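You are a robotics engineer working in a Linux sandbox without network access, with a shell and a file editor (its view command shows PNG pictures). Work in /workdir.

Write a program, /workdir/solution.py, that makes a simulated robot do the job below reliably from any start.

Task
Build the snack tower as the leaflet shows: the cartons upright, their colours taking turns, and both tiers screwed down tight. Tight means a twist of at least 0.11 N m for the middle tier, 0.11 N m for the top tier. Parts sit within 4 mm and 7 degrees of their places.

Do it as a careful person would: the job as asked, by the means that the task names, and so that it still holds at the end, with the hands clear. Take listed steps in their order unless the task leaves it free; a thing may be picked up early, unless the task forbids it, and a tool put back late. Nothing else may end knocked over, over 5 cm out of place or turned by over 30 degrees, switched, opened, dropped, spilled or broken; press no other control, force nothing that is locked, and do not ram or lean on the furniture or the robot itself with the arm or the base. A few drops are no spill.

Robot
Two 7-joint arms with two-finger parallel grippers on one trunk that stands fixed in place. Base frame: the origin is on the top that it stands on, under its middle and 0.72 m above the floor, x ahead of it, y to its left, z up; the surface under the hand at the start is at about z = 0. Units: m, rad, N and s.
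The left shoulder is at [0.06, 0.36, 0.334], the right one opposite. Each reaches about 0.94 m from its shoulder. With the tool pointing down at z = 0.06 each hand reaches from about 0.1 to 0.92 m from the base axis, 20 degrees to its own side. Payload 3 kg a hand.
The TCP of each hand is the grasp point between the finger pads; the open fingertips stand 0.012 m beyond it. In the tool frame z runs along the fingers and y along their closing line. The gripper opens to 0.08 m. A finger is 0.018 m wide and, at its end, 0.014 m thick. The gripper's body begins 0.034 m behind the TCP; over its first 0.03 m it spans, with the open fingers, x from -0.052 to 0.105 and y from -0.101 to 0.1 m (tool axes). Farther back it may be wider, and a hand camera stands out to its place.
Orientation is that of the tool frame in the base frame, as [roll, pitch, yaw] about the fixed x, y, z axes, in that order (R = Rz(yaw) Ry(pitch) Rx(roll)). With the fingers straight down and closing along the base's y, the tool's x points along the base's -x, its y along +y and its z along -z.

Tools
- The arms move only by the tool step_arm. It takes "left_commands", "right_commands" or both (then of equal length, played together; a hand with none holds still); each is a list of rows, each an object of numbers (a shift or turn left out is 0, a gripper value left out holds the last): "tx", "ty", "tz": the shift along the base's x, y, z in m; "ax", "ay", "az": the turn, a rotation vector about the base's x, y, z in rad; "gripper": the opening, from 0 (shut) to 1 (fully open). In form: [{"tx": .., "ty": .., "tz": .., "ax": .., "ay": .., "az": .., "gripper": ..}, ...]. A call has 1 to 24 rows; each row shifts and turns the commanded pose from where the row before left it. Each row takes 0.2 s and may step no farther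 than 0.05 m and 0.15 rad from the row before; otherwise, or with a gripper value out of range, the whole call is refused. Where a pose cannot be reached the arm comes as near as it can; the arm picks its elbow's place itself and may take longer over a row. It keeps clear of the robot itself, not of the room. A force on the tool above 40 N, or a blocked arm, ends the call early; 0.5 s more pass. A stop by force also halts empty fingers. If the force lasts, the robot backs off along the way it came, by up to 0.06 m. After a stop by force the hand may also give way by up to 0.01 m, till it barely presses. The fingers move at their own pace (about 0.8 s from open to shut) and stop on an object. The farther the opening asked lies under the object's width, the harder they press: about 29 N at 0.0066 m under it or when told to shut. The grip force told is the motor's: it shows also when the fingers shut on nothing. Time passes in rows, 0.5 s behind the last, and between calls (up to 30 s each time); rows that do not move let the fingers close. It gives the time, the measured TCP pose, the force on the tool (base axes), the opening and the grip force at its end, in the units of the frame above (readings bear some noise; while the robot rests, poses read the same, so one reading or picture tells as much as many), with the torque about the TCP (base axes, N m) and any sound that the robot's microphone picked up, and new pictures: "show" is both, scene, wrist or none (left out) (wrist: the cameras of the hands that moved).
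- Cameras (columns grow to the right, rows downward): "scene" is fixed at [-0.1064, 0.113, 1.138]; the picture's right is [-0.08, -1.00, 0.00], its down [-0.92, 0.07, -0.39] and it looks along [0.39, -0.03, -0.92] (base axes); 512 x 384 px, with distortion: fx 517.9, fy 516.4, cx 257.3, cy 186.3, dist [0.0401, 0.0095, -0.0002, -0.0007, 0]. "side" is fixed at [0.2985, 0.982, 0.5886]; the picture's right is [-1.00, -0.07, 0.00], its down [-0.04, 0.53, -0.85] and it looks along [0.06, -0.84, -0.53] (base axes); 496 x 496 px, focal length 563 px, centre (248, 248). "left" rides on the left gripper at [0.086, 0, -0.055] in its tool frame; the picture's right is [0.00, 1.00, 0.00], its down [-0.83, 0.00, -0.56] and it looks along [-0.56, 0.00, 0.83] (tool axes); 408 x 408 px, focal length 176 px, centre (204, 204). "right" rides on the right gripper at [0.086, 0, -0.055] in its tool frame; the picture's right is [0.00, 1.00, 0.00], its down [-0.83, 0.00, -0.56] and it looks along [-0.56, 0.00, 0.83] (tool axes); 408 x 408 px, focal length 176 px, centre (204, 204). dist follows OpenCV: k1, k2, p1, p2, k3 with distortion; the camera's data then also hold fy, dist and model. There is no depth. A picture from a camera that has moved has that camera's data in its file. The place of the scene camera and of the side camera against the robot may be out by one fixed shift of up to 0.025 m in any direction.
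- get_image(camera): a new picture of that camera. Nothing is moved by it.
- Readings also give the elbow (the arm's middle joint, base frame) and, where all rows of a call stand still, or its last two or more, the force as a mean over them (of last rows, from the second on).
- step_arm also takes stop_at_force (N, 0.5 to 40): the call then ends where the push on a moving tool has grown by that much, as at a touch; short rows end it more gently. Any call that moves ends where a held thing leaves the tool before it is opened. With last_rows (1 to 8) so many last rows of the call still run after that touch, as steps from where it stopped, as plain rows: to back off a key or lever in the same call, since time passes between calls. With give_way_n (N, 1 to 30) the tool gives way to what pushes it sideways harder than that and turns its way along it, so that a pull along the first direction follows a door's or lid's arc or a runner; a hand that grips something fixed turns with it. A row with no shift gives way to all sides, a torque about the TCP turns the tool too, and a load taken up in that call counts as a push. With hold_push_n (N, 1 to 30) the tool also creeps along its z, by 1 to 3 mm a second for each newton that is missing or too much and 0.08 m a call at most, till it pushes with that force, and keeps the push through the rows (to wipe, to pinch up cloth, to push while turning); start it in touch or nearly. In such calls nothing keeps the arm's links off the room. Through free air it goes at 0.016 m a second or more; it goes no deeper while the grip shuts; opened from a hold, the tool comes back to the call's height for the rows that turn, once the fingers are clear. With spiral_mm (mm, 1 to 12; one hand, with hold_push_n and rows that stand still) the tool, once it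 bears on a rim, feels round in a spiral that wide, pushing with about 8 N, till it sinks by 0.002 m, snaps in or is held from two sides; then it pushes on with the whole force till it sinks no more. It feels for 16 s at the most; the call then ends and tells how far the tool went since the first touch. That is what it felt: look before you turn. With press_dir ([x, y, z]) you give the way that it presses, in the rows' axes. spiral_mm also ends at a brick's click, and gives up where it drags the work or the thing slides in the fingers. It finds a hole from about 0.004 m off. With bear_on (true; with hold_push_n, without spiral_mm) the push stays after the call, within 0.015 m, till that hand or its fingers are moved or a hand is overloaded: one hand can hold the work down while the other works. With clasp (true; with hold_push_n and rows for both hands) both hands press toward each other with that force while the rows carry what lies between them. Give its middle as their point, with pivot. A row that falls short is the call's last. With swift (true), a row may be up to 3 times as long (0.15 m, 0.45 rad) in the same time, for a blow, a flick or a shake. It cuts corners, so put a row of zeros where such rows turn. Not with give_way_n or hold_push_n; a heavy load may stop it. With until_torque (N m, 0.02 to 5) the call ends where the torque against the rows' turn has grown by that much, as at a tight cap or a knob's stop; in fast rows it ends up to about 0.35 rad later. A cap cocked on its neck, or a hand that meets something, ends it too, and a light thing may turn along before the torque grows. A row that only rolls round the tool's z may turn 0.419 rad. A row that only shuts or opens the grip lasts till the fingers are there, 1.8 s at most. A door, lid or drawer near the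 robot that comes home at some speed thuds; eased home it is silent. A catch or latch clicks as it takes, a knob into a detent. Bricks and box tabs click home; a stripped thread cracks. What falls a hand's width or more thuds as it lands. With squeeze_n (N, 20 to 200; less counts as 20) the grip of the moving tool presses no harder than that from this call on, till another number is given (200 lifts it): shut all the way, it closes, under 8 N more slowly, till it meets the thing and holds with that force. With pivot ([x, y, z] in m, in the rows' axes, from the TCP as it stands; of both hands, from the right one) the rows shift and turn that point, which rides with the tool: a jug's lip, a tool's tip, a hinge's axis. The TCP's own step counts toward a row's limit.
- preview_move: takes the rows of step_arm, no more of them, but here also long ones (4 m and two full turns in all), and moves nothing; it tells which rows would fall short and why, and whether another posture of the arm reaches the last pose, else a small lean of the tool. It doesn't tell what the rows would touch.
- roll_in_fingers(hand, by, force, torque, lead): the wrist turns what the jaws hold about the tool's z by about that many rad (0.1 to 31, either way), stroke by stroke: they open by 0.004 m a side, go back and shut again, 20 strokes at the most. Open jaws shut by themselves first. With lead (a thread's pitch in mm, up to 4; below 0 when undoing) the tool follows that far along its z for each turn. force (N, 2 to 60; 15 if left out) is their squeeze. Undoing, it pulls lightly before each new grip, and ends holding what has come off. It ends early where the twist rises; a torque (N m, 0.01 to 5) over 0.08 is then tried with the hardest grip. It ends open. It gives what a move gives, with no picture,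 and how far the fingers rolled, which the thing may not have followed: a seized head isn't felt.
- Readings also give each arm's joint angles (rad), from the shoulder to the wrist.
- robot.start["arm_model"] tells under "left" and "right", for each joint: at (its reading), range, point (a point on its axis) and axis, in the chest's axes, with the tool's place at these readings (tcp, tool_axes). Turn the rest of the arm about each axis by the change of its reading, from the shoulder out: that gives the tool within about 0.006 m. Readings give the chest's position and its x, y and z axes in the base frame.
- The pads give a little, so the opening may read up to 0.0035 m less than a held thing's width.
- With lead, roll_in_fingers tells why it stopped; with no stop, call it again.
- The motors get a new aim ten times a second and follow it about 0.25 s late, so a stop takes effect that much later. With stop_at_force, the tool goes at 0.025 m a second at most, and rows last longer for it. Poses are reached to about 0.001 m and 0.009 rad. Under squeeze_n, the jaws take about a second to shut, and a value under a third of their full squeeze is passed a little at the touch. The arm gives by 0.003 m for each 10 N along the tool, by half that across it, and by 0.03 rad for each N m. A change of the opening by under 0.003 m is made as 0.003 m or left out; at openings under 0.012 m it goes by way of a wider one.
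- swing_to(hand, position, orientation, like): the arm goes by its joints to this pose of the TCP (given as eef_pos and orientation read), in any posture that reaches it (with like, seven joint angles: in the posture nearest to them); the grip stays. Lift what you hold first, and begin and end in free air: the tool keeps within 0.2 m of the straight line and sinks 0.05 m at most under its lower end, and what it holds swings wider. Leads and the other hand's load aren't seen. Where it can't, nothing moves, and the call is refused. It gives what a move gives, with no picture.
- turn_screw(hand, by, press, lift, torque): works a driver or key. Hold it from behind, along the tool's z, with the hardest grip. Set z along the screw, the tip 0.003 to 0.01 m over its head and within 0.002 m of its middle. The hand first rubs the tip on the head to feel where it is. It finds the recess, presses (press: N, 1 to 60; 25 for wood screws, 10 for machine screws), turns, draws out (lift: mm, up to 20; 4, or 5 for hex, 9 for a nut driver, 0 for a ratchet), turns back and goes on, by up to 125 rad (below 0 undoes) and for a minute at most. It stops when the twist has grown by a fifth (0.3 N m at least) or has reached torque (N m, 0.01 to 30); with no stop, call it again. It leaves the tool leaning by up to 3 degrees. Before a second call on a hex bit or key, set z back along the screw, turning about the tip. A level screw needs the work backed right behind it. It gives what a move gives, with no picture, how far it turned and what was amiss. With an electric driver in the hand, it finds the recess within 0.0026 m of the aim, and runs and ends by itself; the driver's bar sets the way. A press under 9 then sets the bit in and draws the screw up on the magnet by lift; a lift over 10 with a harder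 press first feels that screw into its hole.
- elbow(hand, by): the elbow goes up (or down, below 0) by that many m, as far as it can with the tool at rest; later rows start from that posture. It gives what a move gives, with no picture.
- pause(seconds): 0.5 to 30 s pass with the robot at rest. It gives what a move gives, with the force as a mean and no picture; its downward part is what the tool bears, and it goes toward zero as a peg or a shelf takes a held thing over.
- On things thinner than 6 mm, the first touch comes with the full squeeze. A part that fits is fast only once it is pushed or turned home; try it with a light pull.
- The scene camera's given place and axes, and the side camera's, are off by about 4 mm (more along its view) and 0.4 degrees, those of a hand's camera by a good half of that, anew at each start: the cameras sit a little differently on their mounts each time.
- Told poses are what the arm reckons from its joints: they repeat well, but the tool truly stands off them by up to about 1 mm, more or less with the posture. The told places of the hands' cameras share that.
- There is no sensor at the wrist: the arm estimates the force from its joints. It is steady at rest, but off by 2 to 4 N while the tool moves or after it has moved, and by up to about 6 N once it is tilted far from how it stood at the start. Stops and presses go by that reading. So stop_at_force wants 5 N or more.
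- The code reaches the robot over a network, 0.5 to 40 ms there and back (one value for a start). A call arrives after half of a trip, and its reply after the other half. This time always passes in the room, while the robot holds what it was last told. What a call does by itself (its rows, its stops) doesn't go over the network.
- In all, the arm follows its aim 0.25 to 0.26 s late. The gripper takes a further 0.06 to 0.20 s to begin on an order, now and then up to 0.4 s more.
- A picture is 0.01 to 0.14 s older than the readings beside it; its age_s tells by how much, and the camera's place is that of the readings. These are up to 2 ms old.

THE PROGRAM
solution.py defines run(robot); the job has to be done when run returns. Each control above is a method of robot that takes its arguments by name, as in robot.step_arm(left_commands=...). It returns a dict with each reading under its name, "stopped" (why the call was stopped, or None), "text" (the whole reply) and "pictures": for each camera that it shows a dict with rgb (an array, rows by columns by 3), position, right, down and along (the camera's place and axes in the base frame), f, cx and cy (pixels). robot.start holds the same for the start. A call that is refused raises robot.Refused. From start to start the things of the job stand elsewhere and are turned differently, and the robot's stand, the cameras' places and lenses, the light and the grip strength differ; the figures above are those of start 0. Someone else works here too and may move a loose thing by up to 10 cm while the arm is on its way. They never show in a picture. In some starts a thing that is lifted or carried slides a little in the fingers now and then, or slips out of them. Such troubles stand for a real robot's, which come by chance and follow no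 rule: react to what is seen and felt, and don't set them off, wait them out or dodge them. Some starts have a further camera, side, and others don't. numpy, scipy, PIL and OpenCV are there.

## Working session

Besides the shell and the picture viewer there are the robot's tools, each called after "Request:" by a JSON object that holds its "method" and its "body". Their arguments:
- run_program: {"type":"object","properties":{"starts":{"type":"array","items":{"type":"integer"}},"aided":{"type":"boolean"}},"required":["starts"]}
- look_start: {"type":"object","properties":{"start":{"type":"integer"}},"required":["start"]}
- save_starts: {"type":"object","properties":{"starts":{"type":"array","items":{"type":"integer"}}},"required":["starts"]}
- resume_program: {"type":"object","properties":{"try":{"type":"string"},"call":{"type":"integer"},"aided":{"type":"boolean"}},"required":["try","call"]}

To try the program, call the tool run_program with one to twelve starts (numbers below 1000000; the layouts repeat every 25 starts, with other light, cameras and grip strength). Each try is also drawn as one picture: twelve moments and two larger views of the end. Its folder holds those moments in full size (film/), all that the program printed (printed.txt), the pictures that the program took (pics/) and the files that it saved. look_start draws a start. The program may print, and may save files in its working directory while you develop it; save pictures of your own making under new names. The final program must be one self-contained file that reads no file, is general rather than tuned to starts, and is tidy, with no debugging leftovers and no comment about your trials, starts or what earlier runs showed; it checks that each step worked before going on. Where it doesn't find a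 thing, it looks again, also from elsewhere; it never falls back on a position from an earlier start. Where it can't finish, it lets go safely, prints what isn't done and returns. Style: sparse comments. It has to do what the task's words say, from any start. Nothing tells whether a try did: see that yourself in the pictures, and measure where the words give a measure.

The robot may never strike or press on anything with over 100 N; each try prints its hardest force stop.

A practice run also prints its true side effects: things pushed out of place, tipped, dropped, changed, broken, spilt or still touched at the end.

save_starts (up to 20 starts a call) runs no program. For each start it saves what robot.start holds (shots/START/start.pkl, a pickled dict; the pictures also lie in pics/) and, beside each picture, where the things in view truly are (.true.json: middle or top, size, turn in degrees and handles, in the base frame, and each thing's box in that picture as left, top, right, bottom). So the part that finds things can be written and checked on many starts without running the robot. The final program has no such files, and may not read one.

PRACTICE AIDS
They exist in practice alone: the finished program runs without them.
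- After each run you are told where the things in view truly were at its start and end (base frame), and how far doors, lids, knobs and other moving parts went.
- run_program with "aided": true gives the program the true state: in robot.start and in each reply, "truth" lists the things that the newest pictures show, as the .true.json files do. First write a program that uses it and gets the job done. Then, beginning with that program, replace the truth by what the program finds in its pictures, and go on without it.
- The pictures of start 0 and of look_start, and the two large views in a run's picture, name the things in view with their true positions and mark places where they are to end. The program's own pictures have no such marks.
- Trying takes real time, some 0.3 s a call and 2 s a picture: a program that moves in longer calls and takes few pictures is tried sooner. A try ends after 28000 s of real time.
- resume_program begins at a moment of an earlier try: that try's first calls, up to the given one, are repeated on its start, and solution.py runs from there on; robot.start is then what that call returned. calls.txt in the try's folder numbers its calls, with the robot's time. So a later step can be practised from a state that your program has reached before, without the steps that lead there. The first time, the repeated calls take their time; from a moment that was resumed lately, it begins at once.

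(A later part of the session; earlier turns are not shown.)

View /workdir/v/a1.png

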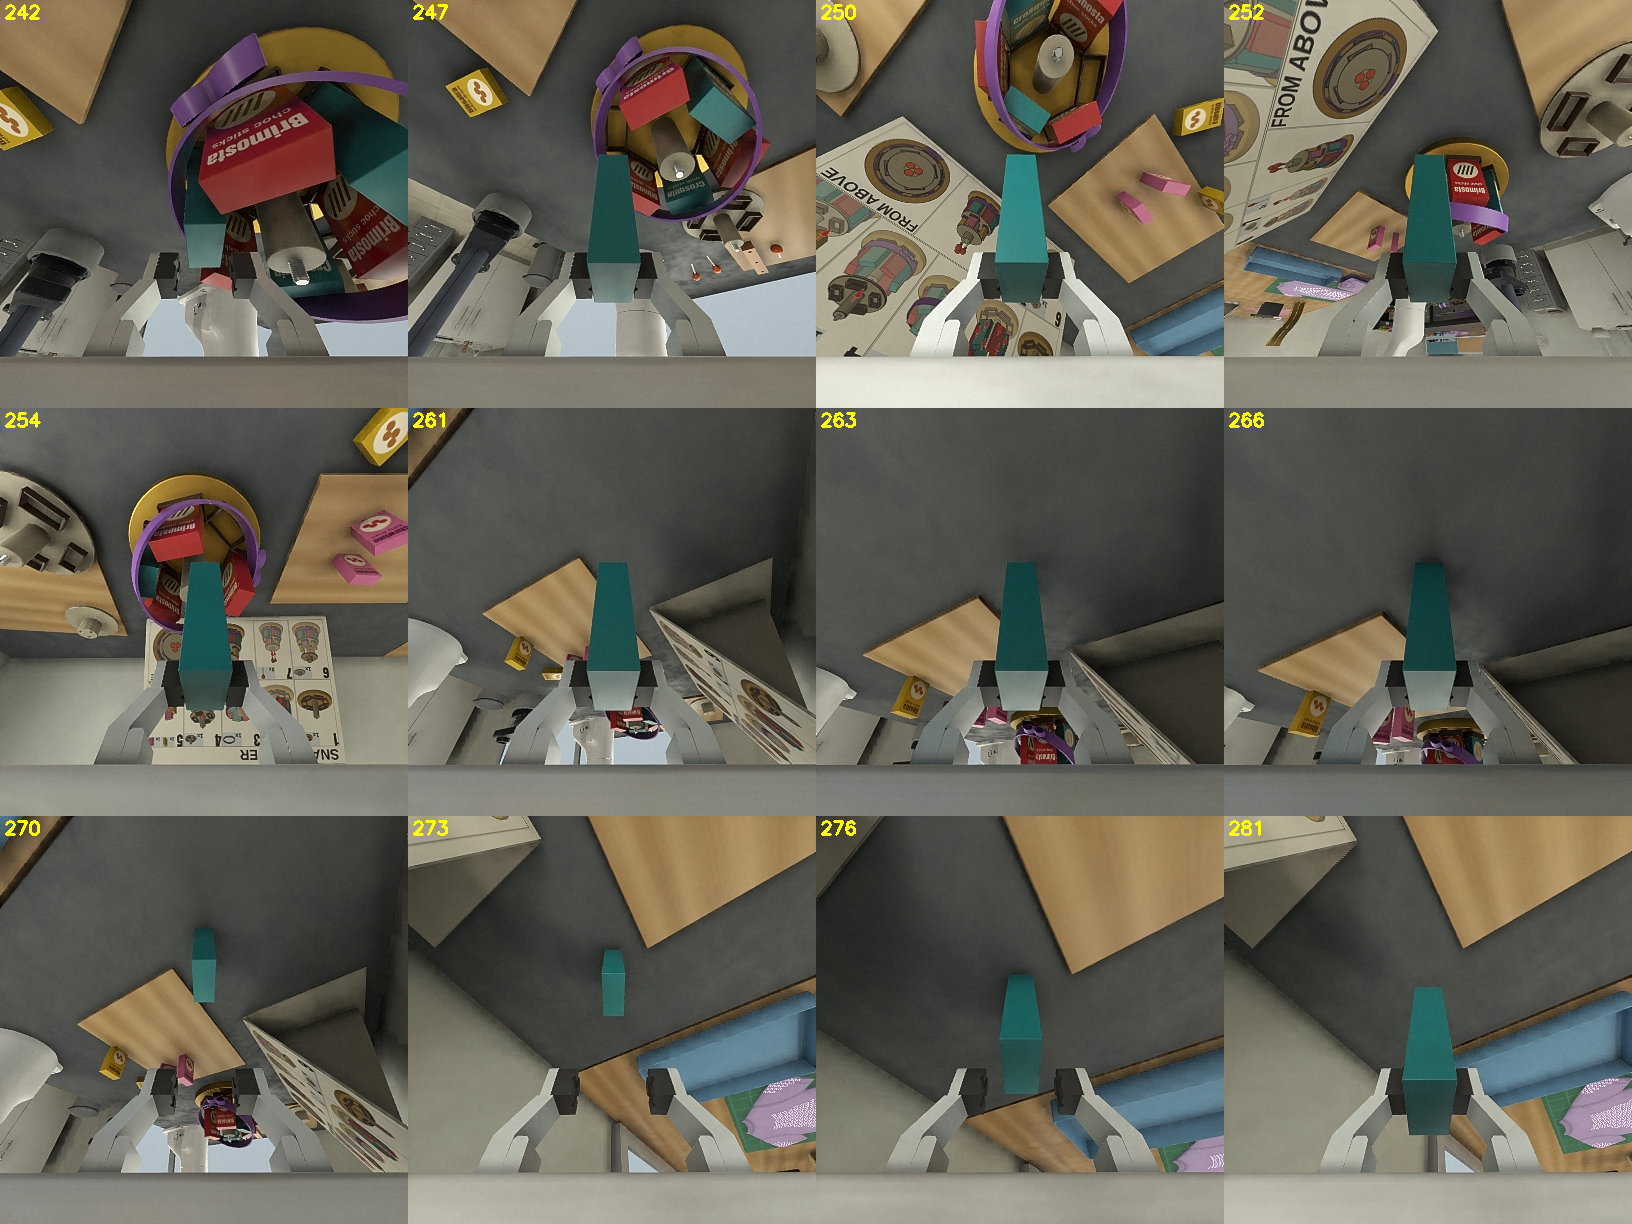

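View /workdir/v/a2.png

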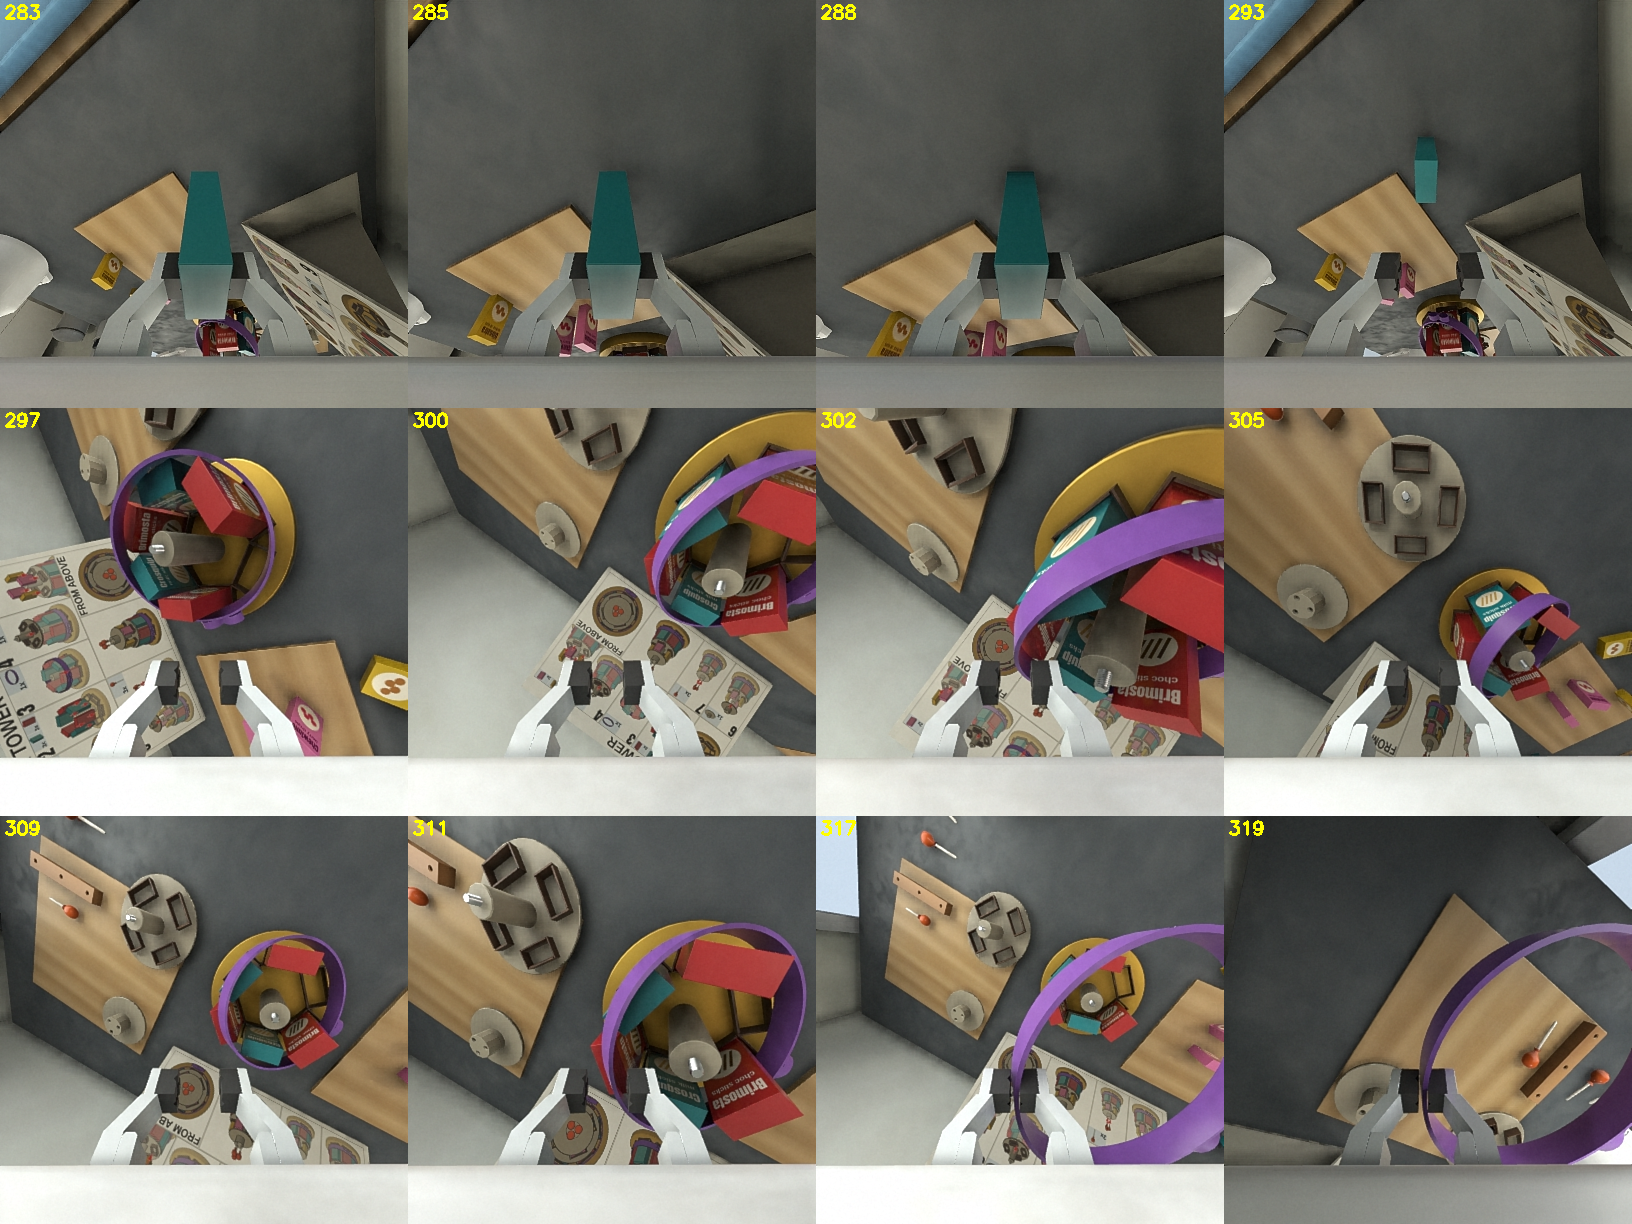

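View /workdir/v/a3.png

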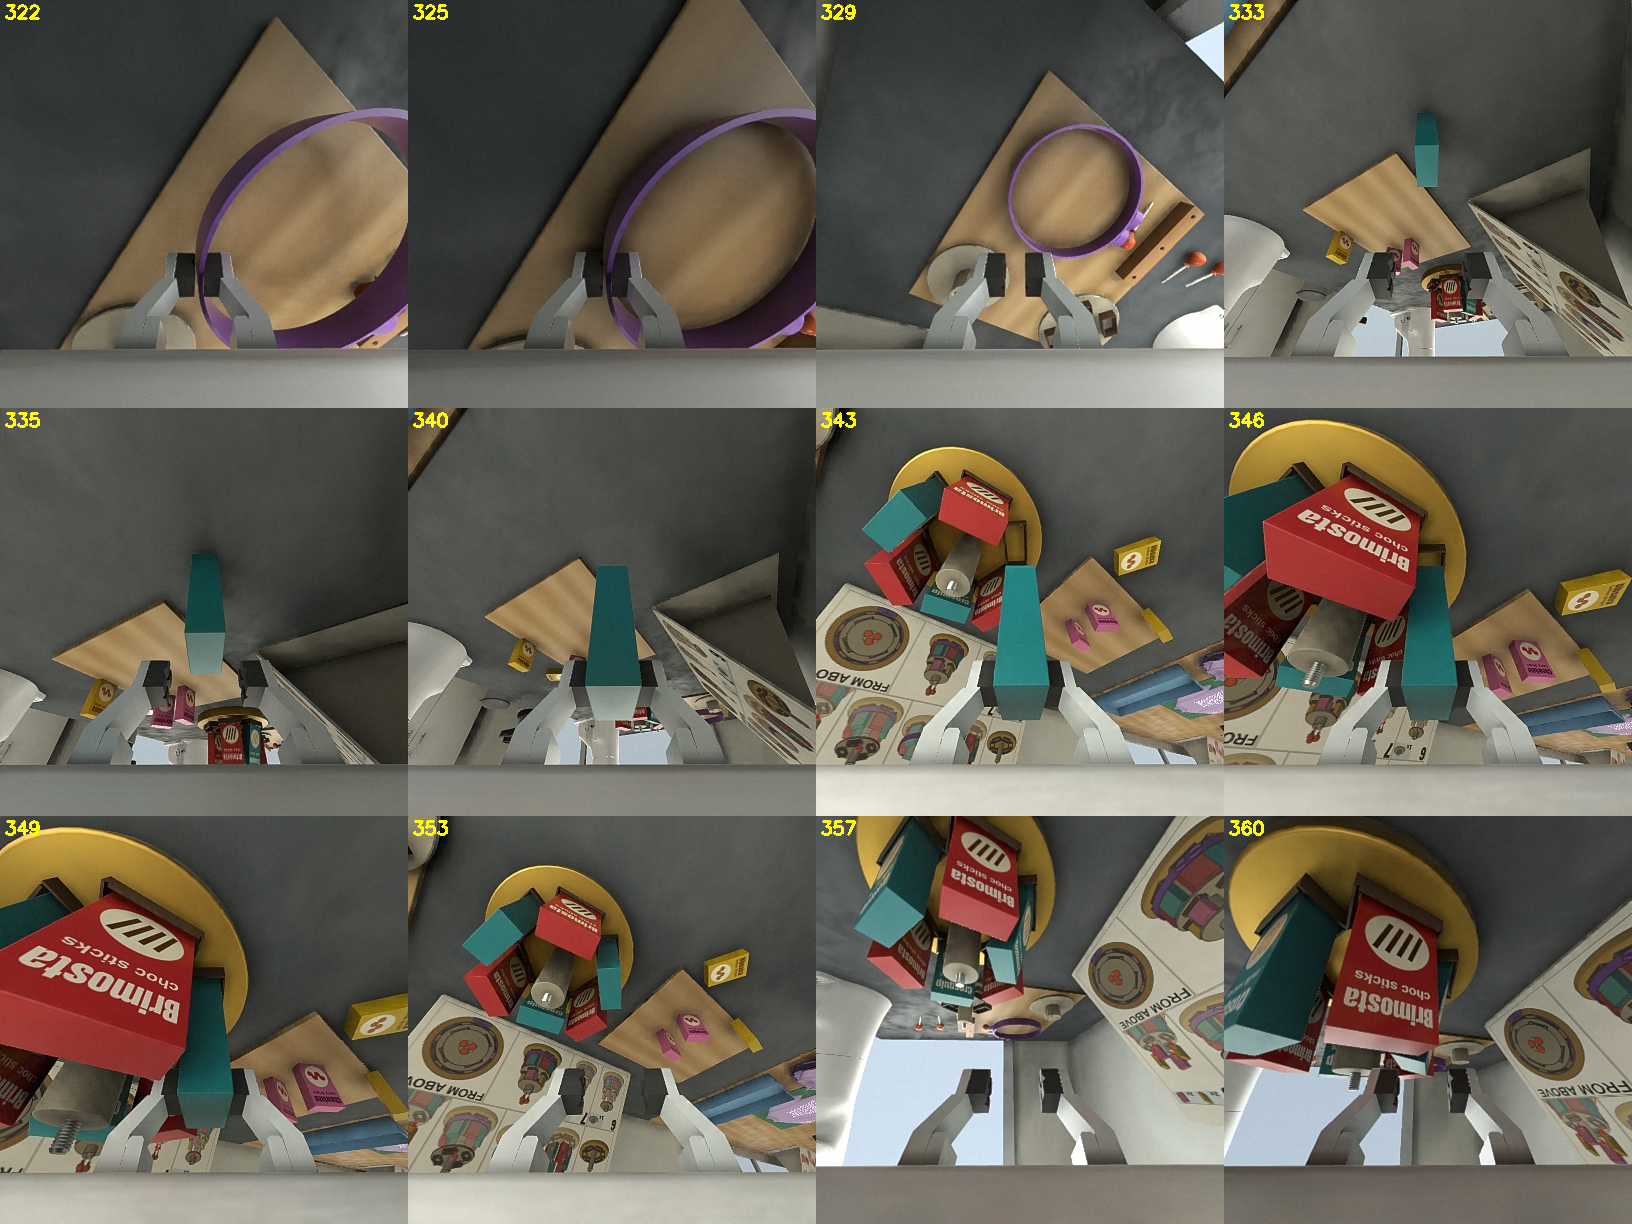

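View /workdir/v/a4.png

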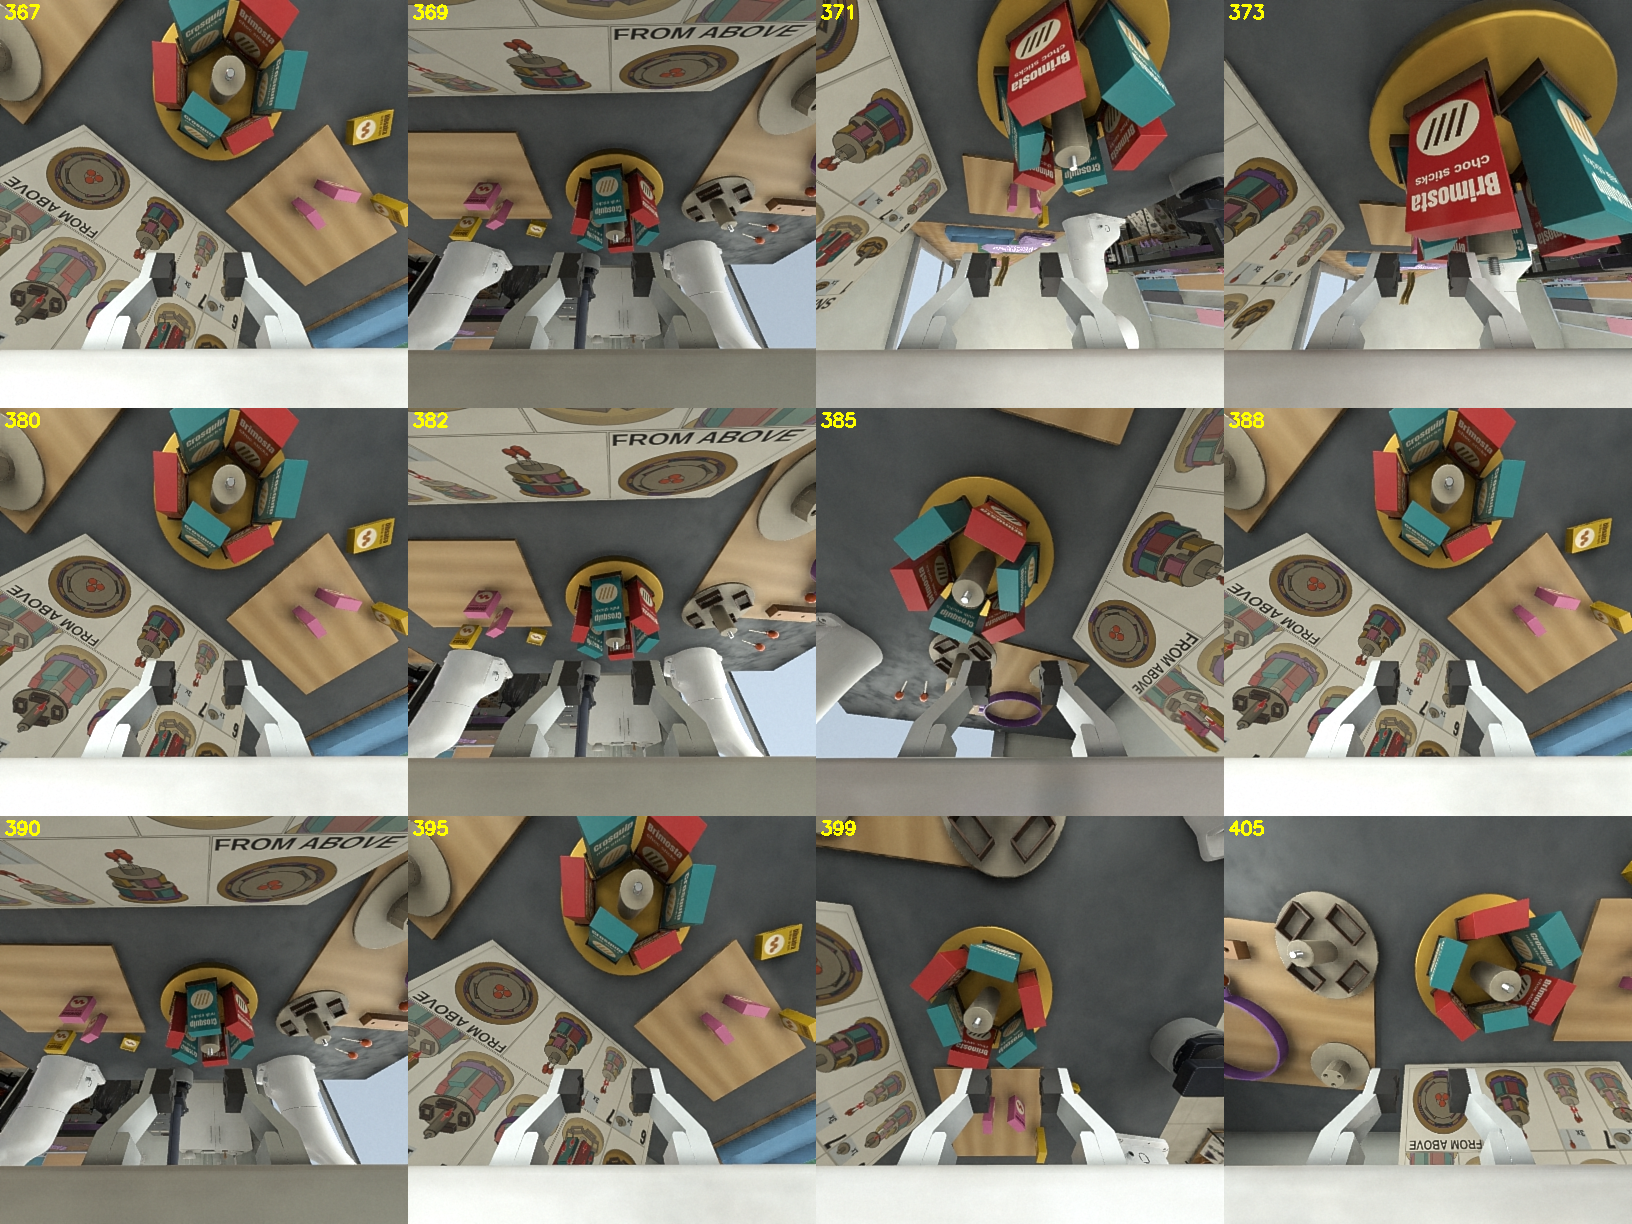

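```bash
cd /workdir; export OMP_NUM_THREADS=1; python - <<'E'
import cv2,glob,numpy as np
ims=[cv2.resize(cv2.imread(glob.glob(f'runs/043_start702/pics/{n:03d}_*.png')[0]),None,fx=1.5,fy=1.5,interpolation=cv2.INTER_CUBIC) for n in (199,204,207,212,218,220)]
cv2.imwrite('v/a.png',np.vstack([np.hstack(ims[:3]),np.hstack(ims[3:])]))
E
grep -n "hoop\|HOOP\|CANT" src/s2_models.py src/s6_plan.py src/s4_find.py src/s8_robot.py src/s1_geom.py; cat src/s8_robot.py; cat dev.py
```

```text
src/s2_models.py:86:def hoop_shape():
src/s2_models.py:87:    shape = Shape(drum(HOOP_RADIUS + 0.0013, 0, HOOP_HEIGHT, 'purple'), step=0.006)
src/s2_models.py:94:    shape.solids = join(box(around(24) @ at(HOOP_RADIUS - 0.0003, 0, HOOP_HEIGHT / 2),
src/s2_models.py:95:                            (0.002, 0.021, HOOP_HEIGHT), 'purple'),
src/s2_models.py:96:                        block((-0.024, 0.024), (-0.095, -0.080), (0, HOOP_HEIGHT), 'purple'))
src/s2_models.py:115:HOOP_RADIUS, HOOP_HEIGHT = 0.080, 0.022
src/s2_models.py:136:SHAPES['hoop'] = hoop_shape()
src/s6_plan.py:9:HOOP_BITE = 0.018
src/s6_plan.py:40:def hoop_grasps():
src/s6_plan.py:41:    """By the wall; where the hoop hangs aslant on the cartons, the hand has to lean outward to keep clear of them."""
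src/s6_plan.py:44:    T = rz(yaw) @ at(0, HOOP_RADIUS, 0.014) @ rx(-out) @ ry(pitch) @ rz(flip) @ FROM_PAD
src/s6_plan.py:46:    return grasp_rows('hoop', T, 0.002, cost, HOOP_BITE * out)
src/s6_plan.py:50:    """A grasp of the hoop as it is once the pads have shut on the wall."""
src/s6_plan.py:52:    shut['T'], shut['spare'] = dipped(grasp['T'], grasp['T'], np.eye(4), grasp['spare'] / HOOP_BITE), 0
src/s6_plan.py:56:def dipped(T, tool, hoop, angle):
src/s6_plan.py:57:    """A pose turned about its own origin so that the hoop's side away from the tool goes down."""
src/s6_plan.py:58:    return nudged(T, np.r_[0, 0, 0, angle * unit(cross(hoop[:3, 2], pos(hoop - tool)))])
src/s6_plan.py:124:              top=post_grasps('top', 0.04, [0.023, 0.028]), hoop=hoop_grasps())
src/s6_plan.py:129:    count = {'hoop': 1, 'middle': 12, 'top': 12, 'lollipop': 24}.get(kind, 2)
src/s6_plan.py:136:# The hoop goes out of round in a squeeze, so it is carried canted in a gap between the pads.
src/s6_plan.py:137:HOOP_GAP, CANT = 0.005, 14 * DEG
src/s6_plan.py:241:        self.lift = 0.04 if kind == 'lollipop' and lean(T) < 0.3 else 0.026 + 0.15 * lean(T) * (kind == 'hoop')
src/s6_plan.py:258:            if self.kind == 'hoop':
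src/s6_plan.py:259:                ends += space.line(self.q, dipped(raised(T, 0.01), T, self.T, -CANT), hand_at(np.eye(4), 0)[6:]),
src/s4_find.py:92:    e = e[dot(e['a'], e['p']) > 0] if kind == 'hoop' else e
src/s4_find.py:139:    if thing.kind == 'hoop':
src/s4_find.py:148:    return thing.T if thing.kind == 'hoop' and scores.max() < 0.6 else poses[scores.argmax()]
src/s4_find.py:165:                             [0], range(24 if kind == 'hoop' else 1)):
src/s4_find.py:329:def find_hoop(views, others, seats):
src/s4_find.py:330:    """The hoop lying flat, on its seat, or at any slant along a circle through three spots of its paint."""
src/s4_find.py:331:    found = [find_round('hoop', views, others)]
src/s4_find.py:340:        poses = at(*centres.T) @ tilts @ at(z=-HOOP_HEIGHT / 2)
src/s4_find.py:341:        ring = (around(30)[:, None, :3, 0] * HOOP_RADIUS + np.outer([0.2, 0.8], UP) * HOOP_HEIGHT).reshape(-1, 3)
src/s4_find.py:343:        found += [fit_round('hoop', T, views, others, LOOSE) for T in [*seats[:1], *poses[np.argsort(-scores)[:3]]]]
src/s1_geom.py:1:"""Builds the snack tower: big cartons, hoop, middle tier, small cartons, top tier, lollipops."""


# ---------------------------------------------------------------- driving the robot

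class Setback(Exception):
    """A step went otherwise than planned; the job goes on from what is seen next."""


class Refusal(Setback):
    """A move could not be made."""


class Arms:
    def __init__(self, robot):
        self.robot, self.reading = robot, dict(robot.start)
        self.bias = {hand: np.zeros(6) for hand in HANDS}
        self.skew = {hand: np.eye(4) for hand in HANDS}

    def call(self, name, **arguments):
        try:
            reply = getattr(self.robot, name)(**arguments)
        except self.robot.Refused as refusal:
            raise Refusal(f'{name} was refused: {refusal}') from None
        self.reading.update(reply)
        return reply.get('stopped')

    def play(self, hand, rows, **options):
        return self.call('step_arm', **{f'{hand}_commands': rows}, **options)

    def q(self, hand):
        return np.array(self.reading[f'{hand}_joint angles'])

    def width(self, hand):
        return self.reading[f'{hand}_width']

    def told(self, hand):
        roll, pitch, yaw = self.reading[f'{hand}_orientation']
        return at(*self.reading[f'{hand}_eef_pos']) @ rz(yaw) @ ry(pitch) @ rx(roll)

    def tool(self, hand):
        """The tool's pose as its camera's data have it."""
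        return nudged(self.told(hand), self.bias[hand])

    def picture(self, hand):
        self.call('get_image', camera=hand)
        picture, other = self.reading['pictures'][hand], OTHER[hand]
        blockers = join(moved(grown(hand_solids(self.width(hand))[:6], 0.002), self.tool(hand)), BARE_FEET,
                        arm_solids(other, self.q(other)[None], hand_solids(self.width(other)))[0])
        view = View(picture, blockers, self.skew[hand])
        self.bias[hand] = offset(view.tool, self.told(hand))
        return picture, view

    def step(self, goals, shift, spin=0.1, **options):
        """Straight moves of one hand or both in rows of at most that size; tells why they stopped, if they did."""
        ways = {hand: offset(goal, self.tool(hand)) for hand, goal in goals.items()}
        count = max(int(max(norm(way[:3]) / shift, norm(way[3:]) / spin)) + 1 for way in ways.values())
        for left in range(count, 0, -24):
            rows = {f'{hand}_commands': [row(way / count)] * min(left, 24) for hand, way in ways.items()}
            if stopped := self.call('step_arm', **rows, **options):
                return stopped
        return None

    def feel(self, hand, start, goal, force=6.0):
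        """Gets onto the line between two poses and creeps along it till its end or a touch; gives the way left."""
        way, direction = offset(goal, self.tool(hand)), unit(pos(goal - start))
        along = np.r_[direction * (way[:3] @ direction), 0, 0, 0]
        count = int(np.clip(norm(along) / 0.0028 + 1, 1, 22))
        rows = [row((way - along) / 2)] * 2 + [row(along / count)] * count
        self.play(hand, rows, stop_at_force=force)
        return pos(goal - self.tool(hand)) @ direction

    def grip(self, hand, width, squeeze=20):
        if width == 0 or abs(width - self.width(hand)) > 0.001:
            self.play(hand, [{'gripper': float(np.clip(width / 0.08, 0, 1))}], squeeze_n=squeeze)

    def swing(self, hand, q, start=None):
        """Goes to a posture by the joints, in pieces that stay near a straight line and that the robot accepts."""
        start = self.q(hand) if start is None else start
        if np.abs(q - self.q(hand)).max() < 0.004:
            return None
        path = pos(tool_at(hand, np.linspace(start, q, 13)))
        bulge, sag = norm(path - np.linspace(path[0], path[-1], 13)).max(), path[::12, 2].min() - path[:, 2].min()
        if bulge < 0.15 and sag < 0.035:
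            with contextlib.suppress(Refusal):
                return self.swing_at_once(hand, q)
        if np.abs(q - start).max() < 0.25:
            return self.arrive(hand, tool_at(hand, q), self.step({hand: tool_at(hand, q)}, 0.012))
        self.swing(hand, (start + q) / 2, start)
        return self.swing(hand, q, (start + q) / 2)

    def swing_at_once(self, hand, q):
        T = nudged(tool_at(hand, q), -self.bias[hand])
        angles = np.array([np.arctan2(T[2, 1], T[2, 2]), -np.arcsin(np.clip(T[2, 0], -1, 1)), heading(T)])
        stopped = self.call('swing_to', hand=hand, position=pos(T).tolist(),
                            orientation=angles.tolist(), like=q.tolist())
        self.arrive(hand, tool_at(hand, q), stopped)

    def arrive(self, hand, T, stopped):
        if stopped:
            raise Setback(stopped)
        if norm(pos(T - self.tool(hand))) > 0.01:
            raise Refusal('a swing fell short')


def row(step):
    return dict(zip(('tx', 'ty', 'tz', 'ax', 'ay', 'az'), map(float, step)))
import glob, pickle, time, sys, os
from util import save, grid
exec(''.join(open(f).read() for f in sorted(glob.glob('/workdir/src/s[0-9]*.py'))))
np.set_printoptions(precision=4,suppress=True,linewidth=170)
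def tool_of(st,h):
    T=at(*st[h+'_eef_pos']); T[:3,:3]=Rotation.from_euler('xyz',st[h+'_orientation']).as_matrix(); return T
def logviews(path,cal=True):
    out=[]; L=[l for l in pickle.load(open(path+'/log.pkl','rb')) if l['cam'] in('left','right')]
    f=path+'/skew.pkl'
    if not os.path.exists(f): pickle.dump({h:camera_skew([l['pic'] for l in L if l['cam']==h][:6],.08) for h in set(l['cam'] for l in L)},open(f,'wb'))
    sk=pickle.load(open(f,'rb'))
    for l in L:
        h=l['cam']; st=l['state']; o='left' if h=='right' else 'right'
        B=moved(grown(hand_solids(st[h+'_width'])[:6],.002),tool_of(st,h))
        if 'arm_solids' in globals(): B=join(B,arm_solids(o,np.array([st[o+'_joint angles']]),hand_solids(st[o+'_width']))[0])
        v=View(l['pic'],B,sk[h] if cal else np.eye(4)); v.hand=h; v.log=l; v.width=st[h+'_width']; v.skew=sk[h]; out.append(v)
    return out
def orthos(V,z,res=.002,x=(.8,0),y=(.8,-.85)):
    X,Y=np.meshgrid(np.arange(x[0],x[1],-res),np.arange(y[0],y[1],-res),indexing='ij'); P=np.stack([X,Y,X*0+z],-1); A=[]
    for v in V:
        px,d=v.project(P); im=lookup(v.rgb,px); im[~v.shows(px)|((px[...,1]>245)&(np.abs(px[...,0]-204)>60))|(d<.05)]=np.nan; A.append(im)
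    A=np.sort(np.array(A),0); n=(~np.isnan(A)).sum(0)
    return np.nan_to_num(np.take_along_axis(A,(n//2)[None].clip(0,len(V)-1),0)[0]).clip(0,255).astype(np.uint8)
def overlay(v,items,k=3,crop=None,others=None,size=None):
    im=cv2.resize(np.clip(v.rgb,0,255).astype(np.uint8),None,fx=k,fy=k,interpolation=cv2.INTER_CUBIC); P=[]
    for sh,T in items:
        e=open_edges(v,sh,T,join() if others is None else others,most=2000)
        for p,pl in zip(e['pixel'],e['plain']):
            cv2.circle(im,tuple(np.round(((p+.5)*k-.5)*8).astype(int)),5 if k<3 else 8,(0,160,255) if pl else (0,255,0),-1,cv2.LINE_AA,3); P.append(p)
    if crop and P:
        P=np.array(P); c=(P.min(0)+P.max(0))/2; r=np.ptp(P,axis=0).max()/2+crop
        a=np.maximum((c-r)*k,0).astype(int); b=((c+r)*k).astype(int); im=im[a[1]:b[1],a[0]:b[0]]
    if size: s=size/max(im.shape[:2]); im=cv2.resize(im,None,fx=s,fy=s,interpolation=cv2.INTER_AREA if s<1 else cv2.INTER_LINEAR)
    return im
def backp(v,u,w,z):
    d=axes(v.T)@np.r_[(np.array([u,w])-v.centre)/v.f,1]; o=pos(v.T); return o+d*(z-o[2])/d[2]
def tri(*obs):
    A=np.zeros((3,3));b=np.zeros(3)
    for v,u,w in obs:
        d=unit(axes(v.T)@np.r_[(np.array([u,w])-v.centre)/v.f,1]); M=np.eye(3)-np.outer(d,d); A+=M; b+=M@pos(v.T)
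    return np.linalg.solve(A,b)
SURVEYS={**{s:f'runs/004_start{s}' for s in range(4)},**{s:f'runs/005_start{s}' for s in(4,5,6,7,9,10,11)},**{s:f'runs/006_start{s}' for s in(8,12,13,14,15,16,17,18,19,20,21,23)}}
def rv(run,n):
    d=pickle.load(open(f'/workdir/runs/{run}/v{n}.pkl','rb')); v=View(d['pic'],d['blockers'],d['skew']); v.n=n; v.state=d['state']; v.hand=d['hand']; return v
def rs(run,tag):
    d=pickle.load(open(f'/workdir/runs/{run}/{tag if isinstance(tag,str) else "s%d"%tag}.pkl','rb')); sc=Scene(); sc.mishaps=d['mishaps']; sc.far_edge=d.get('far_edge',.735); C={}; sc.held=None
    for t in d['things']:
        th=Thing.__new__(Thing); th.__dict__.update(t); th.shape=SHAPES[t['kind']]; th.tight|=th.kind not in TIERS
        for n in t['views']:
            if n not in C: C[n]=rv(run,n); C[n].T=C[n].tool@MOUNT@d['skew'][C[n].hand]
        th.views=[C[n] for n in t['views']]; sc.things.append(th)
        if t['held']: sc.held=th
    sc.d=d; return sc
def show(run,ns,name='a',k=2,size=None,c=3,marks=True):
    ims=[]
    for n in ns:
        v=rv(run,n); sc=rs(run,n) if os.path.exists(f'/workdir/runs/{run}/s{n}.pkl') else Scene()
        ims.append(overlay(v,[(t.shape,t.T) for t in sc.things if t.shape.radius<.15 and (marks is True or t.kind in marks)],k,others=sc.solids() if sc.things else None,size=size))
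    save(name,grid(ims,min(c,len(ims))))
def plan_view(sc,k=600):
    im=np.full((int(.72*k),int(1.4*k),3),255,np.uint8); P=lambda p:np.stack([(.75-p[...,1])*k,(.72-p[...,0])*k],-1).astype(np.int32)
    C=dict(red=(200,0,0),teal=(0,130,130),pink=(255,100,200),yellow=(220,190,0),lollipop=(255,100,0),hoop=(120,0,180))
    for h in HANDS: cv2.circle(im,tuple(P(pos(SHOULDER[h]))),int(.097*k),(0,0,0))
    for y in (sc.left_edge(),sc.left_edge()-TABLE_WIDTH): cv2.line(im,tuple(P(np.array([0,y]))),tuple(P(np.array([.72,y]))),(0,0,0))
    for t in sorted(sc.things,key=lambda t:t.T[2,3]):
        if t.kind in('leaflet','side table'): continue
        for o in t.solids:
            pts=apply(o['T'],(np.stack(mesh(*[[-1,1]]*3),1) if not o['round'] else np.vstack([around(16)[:,:3,0]+UP,around(16)[:,:3,0]-UP]))*(o['half']+o['grow']))
            cv2.polylines(im,[cv2.convexHull(P(pts))],True,C.get(t.kind,(150,150,150)),1+(t.kind in C))
        if t.kind in CARTONS: cv2.arrowedLine(im,tuple(P(pos(t.T))),tuple(P(pos(t.T@at(z=.035)))),C[t.kind],tipLength=.3)
    return im
```

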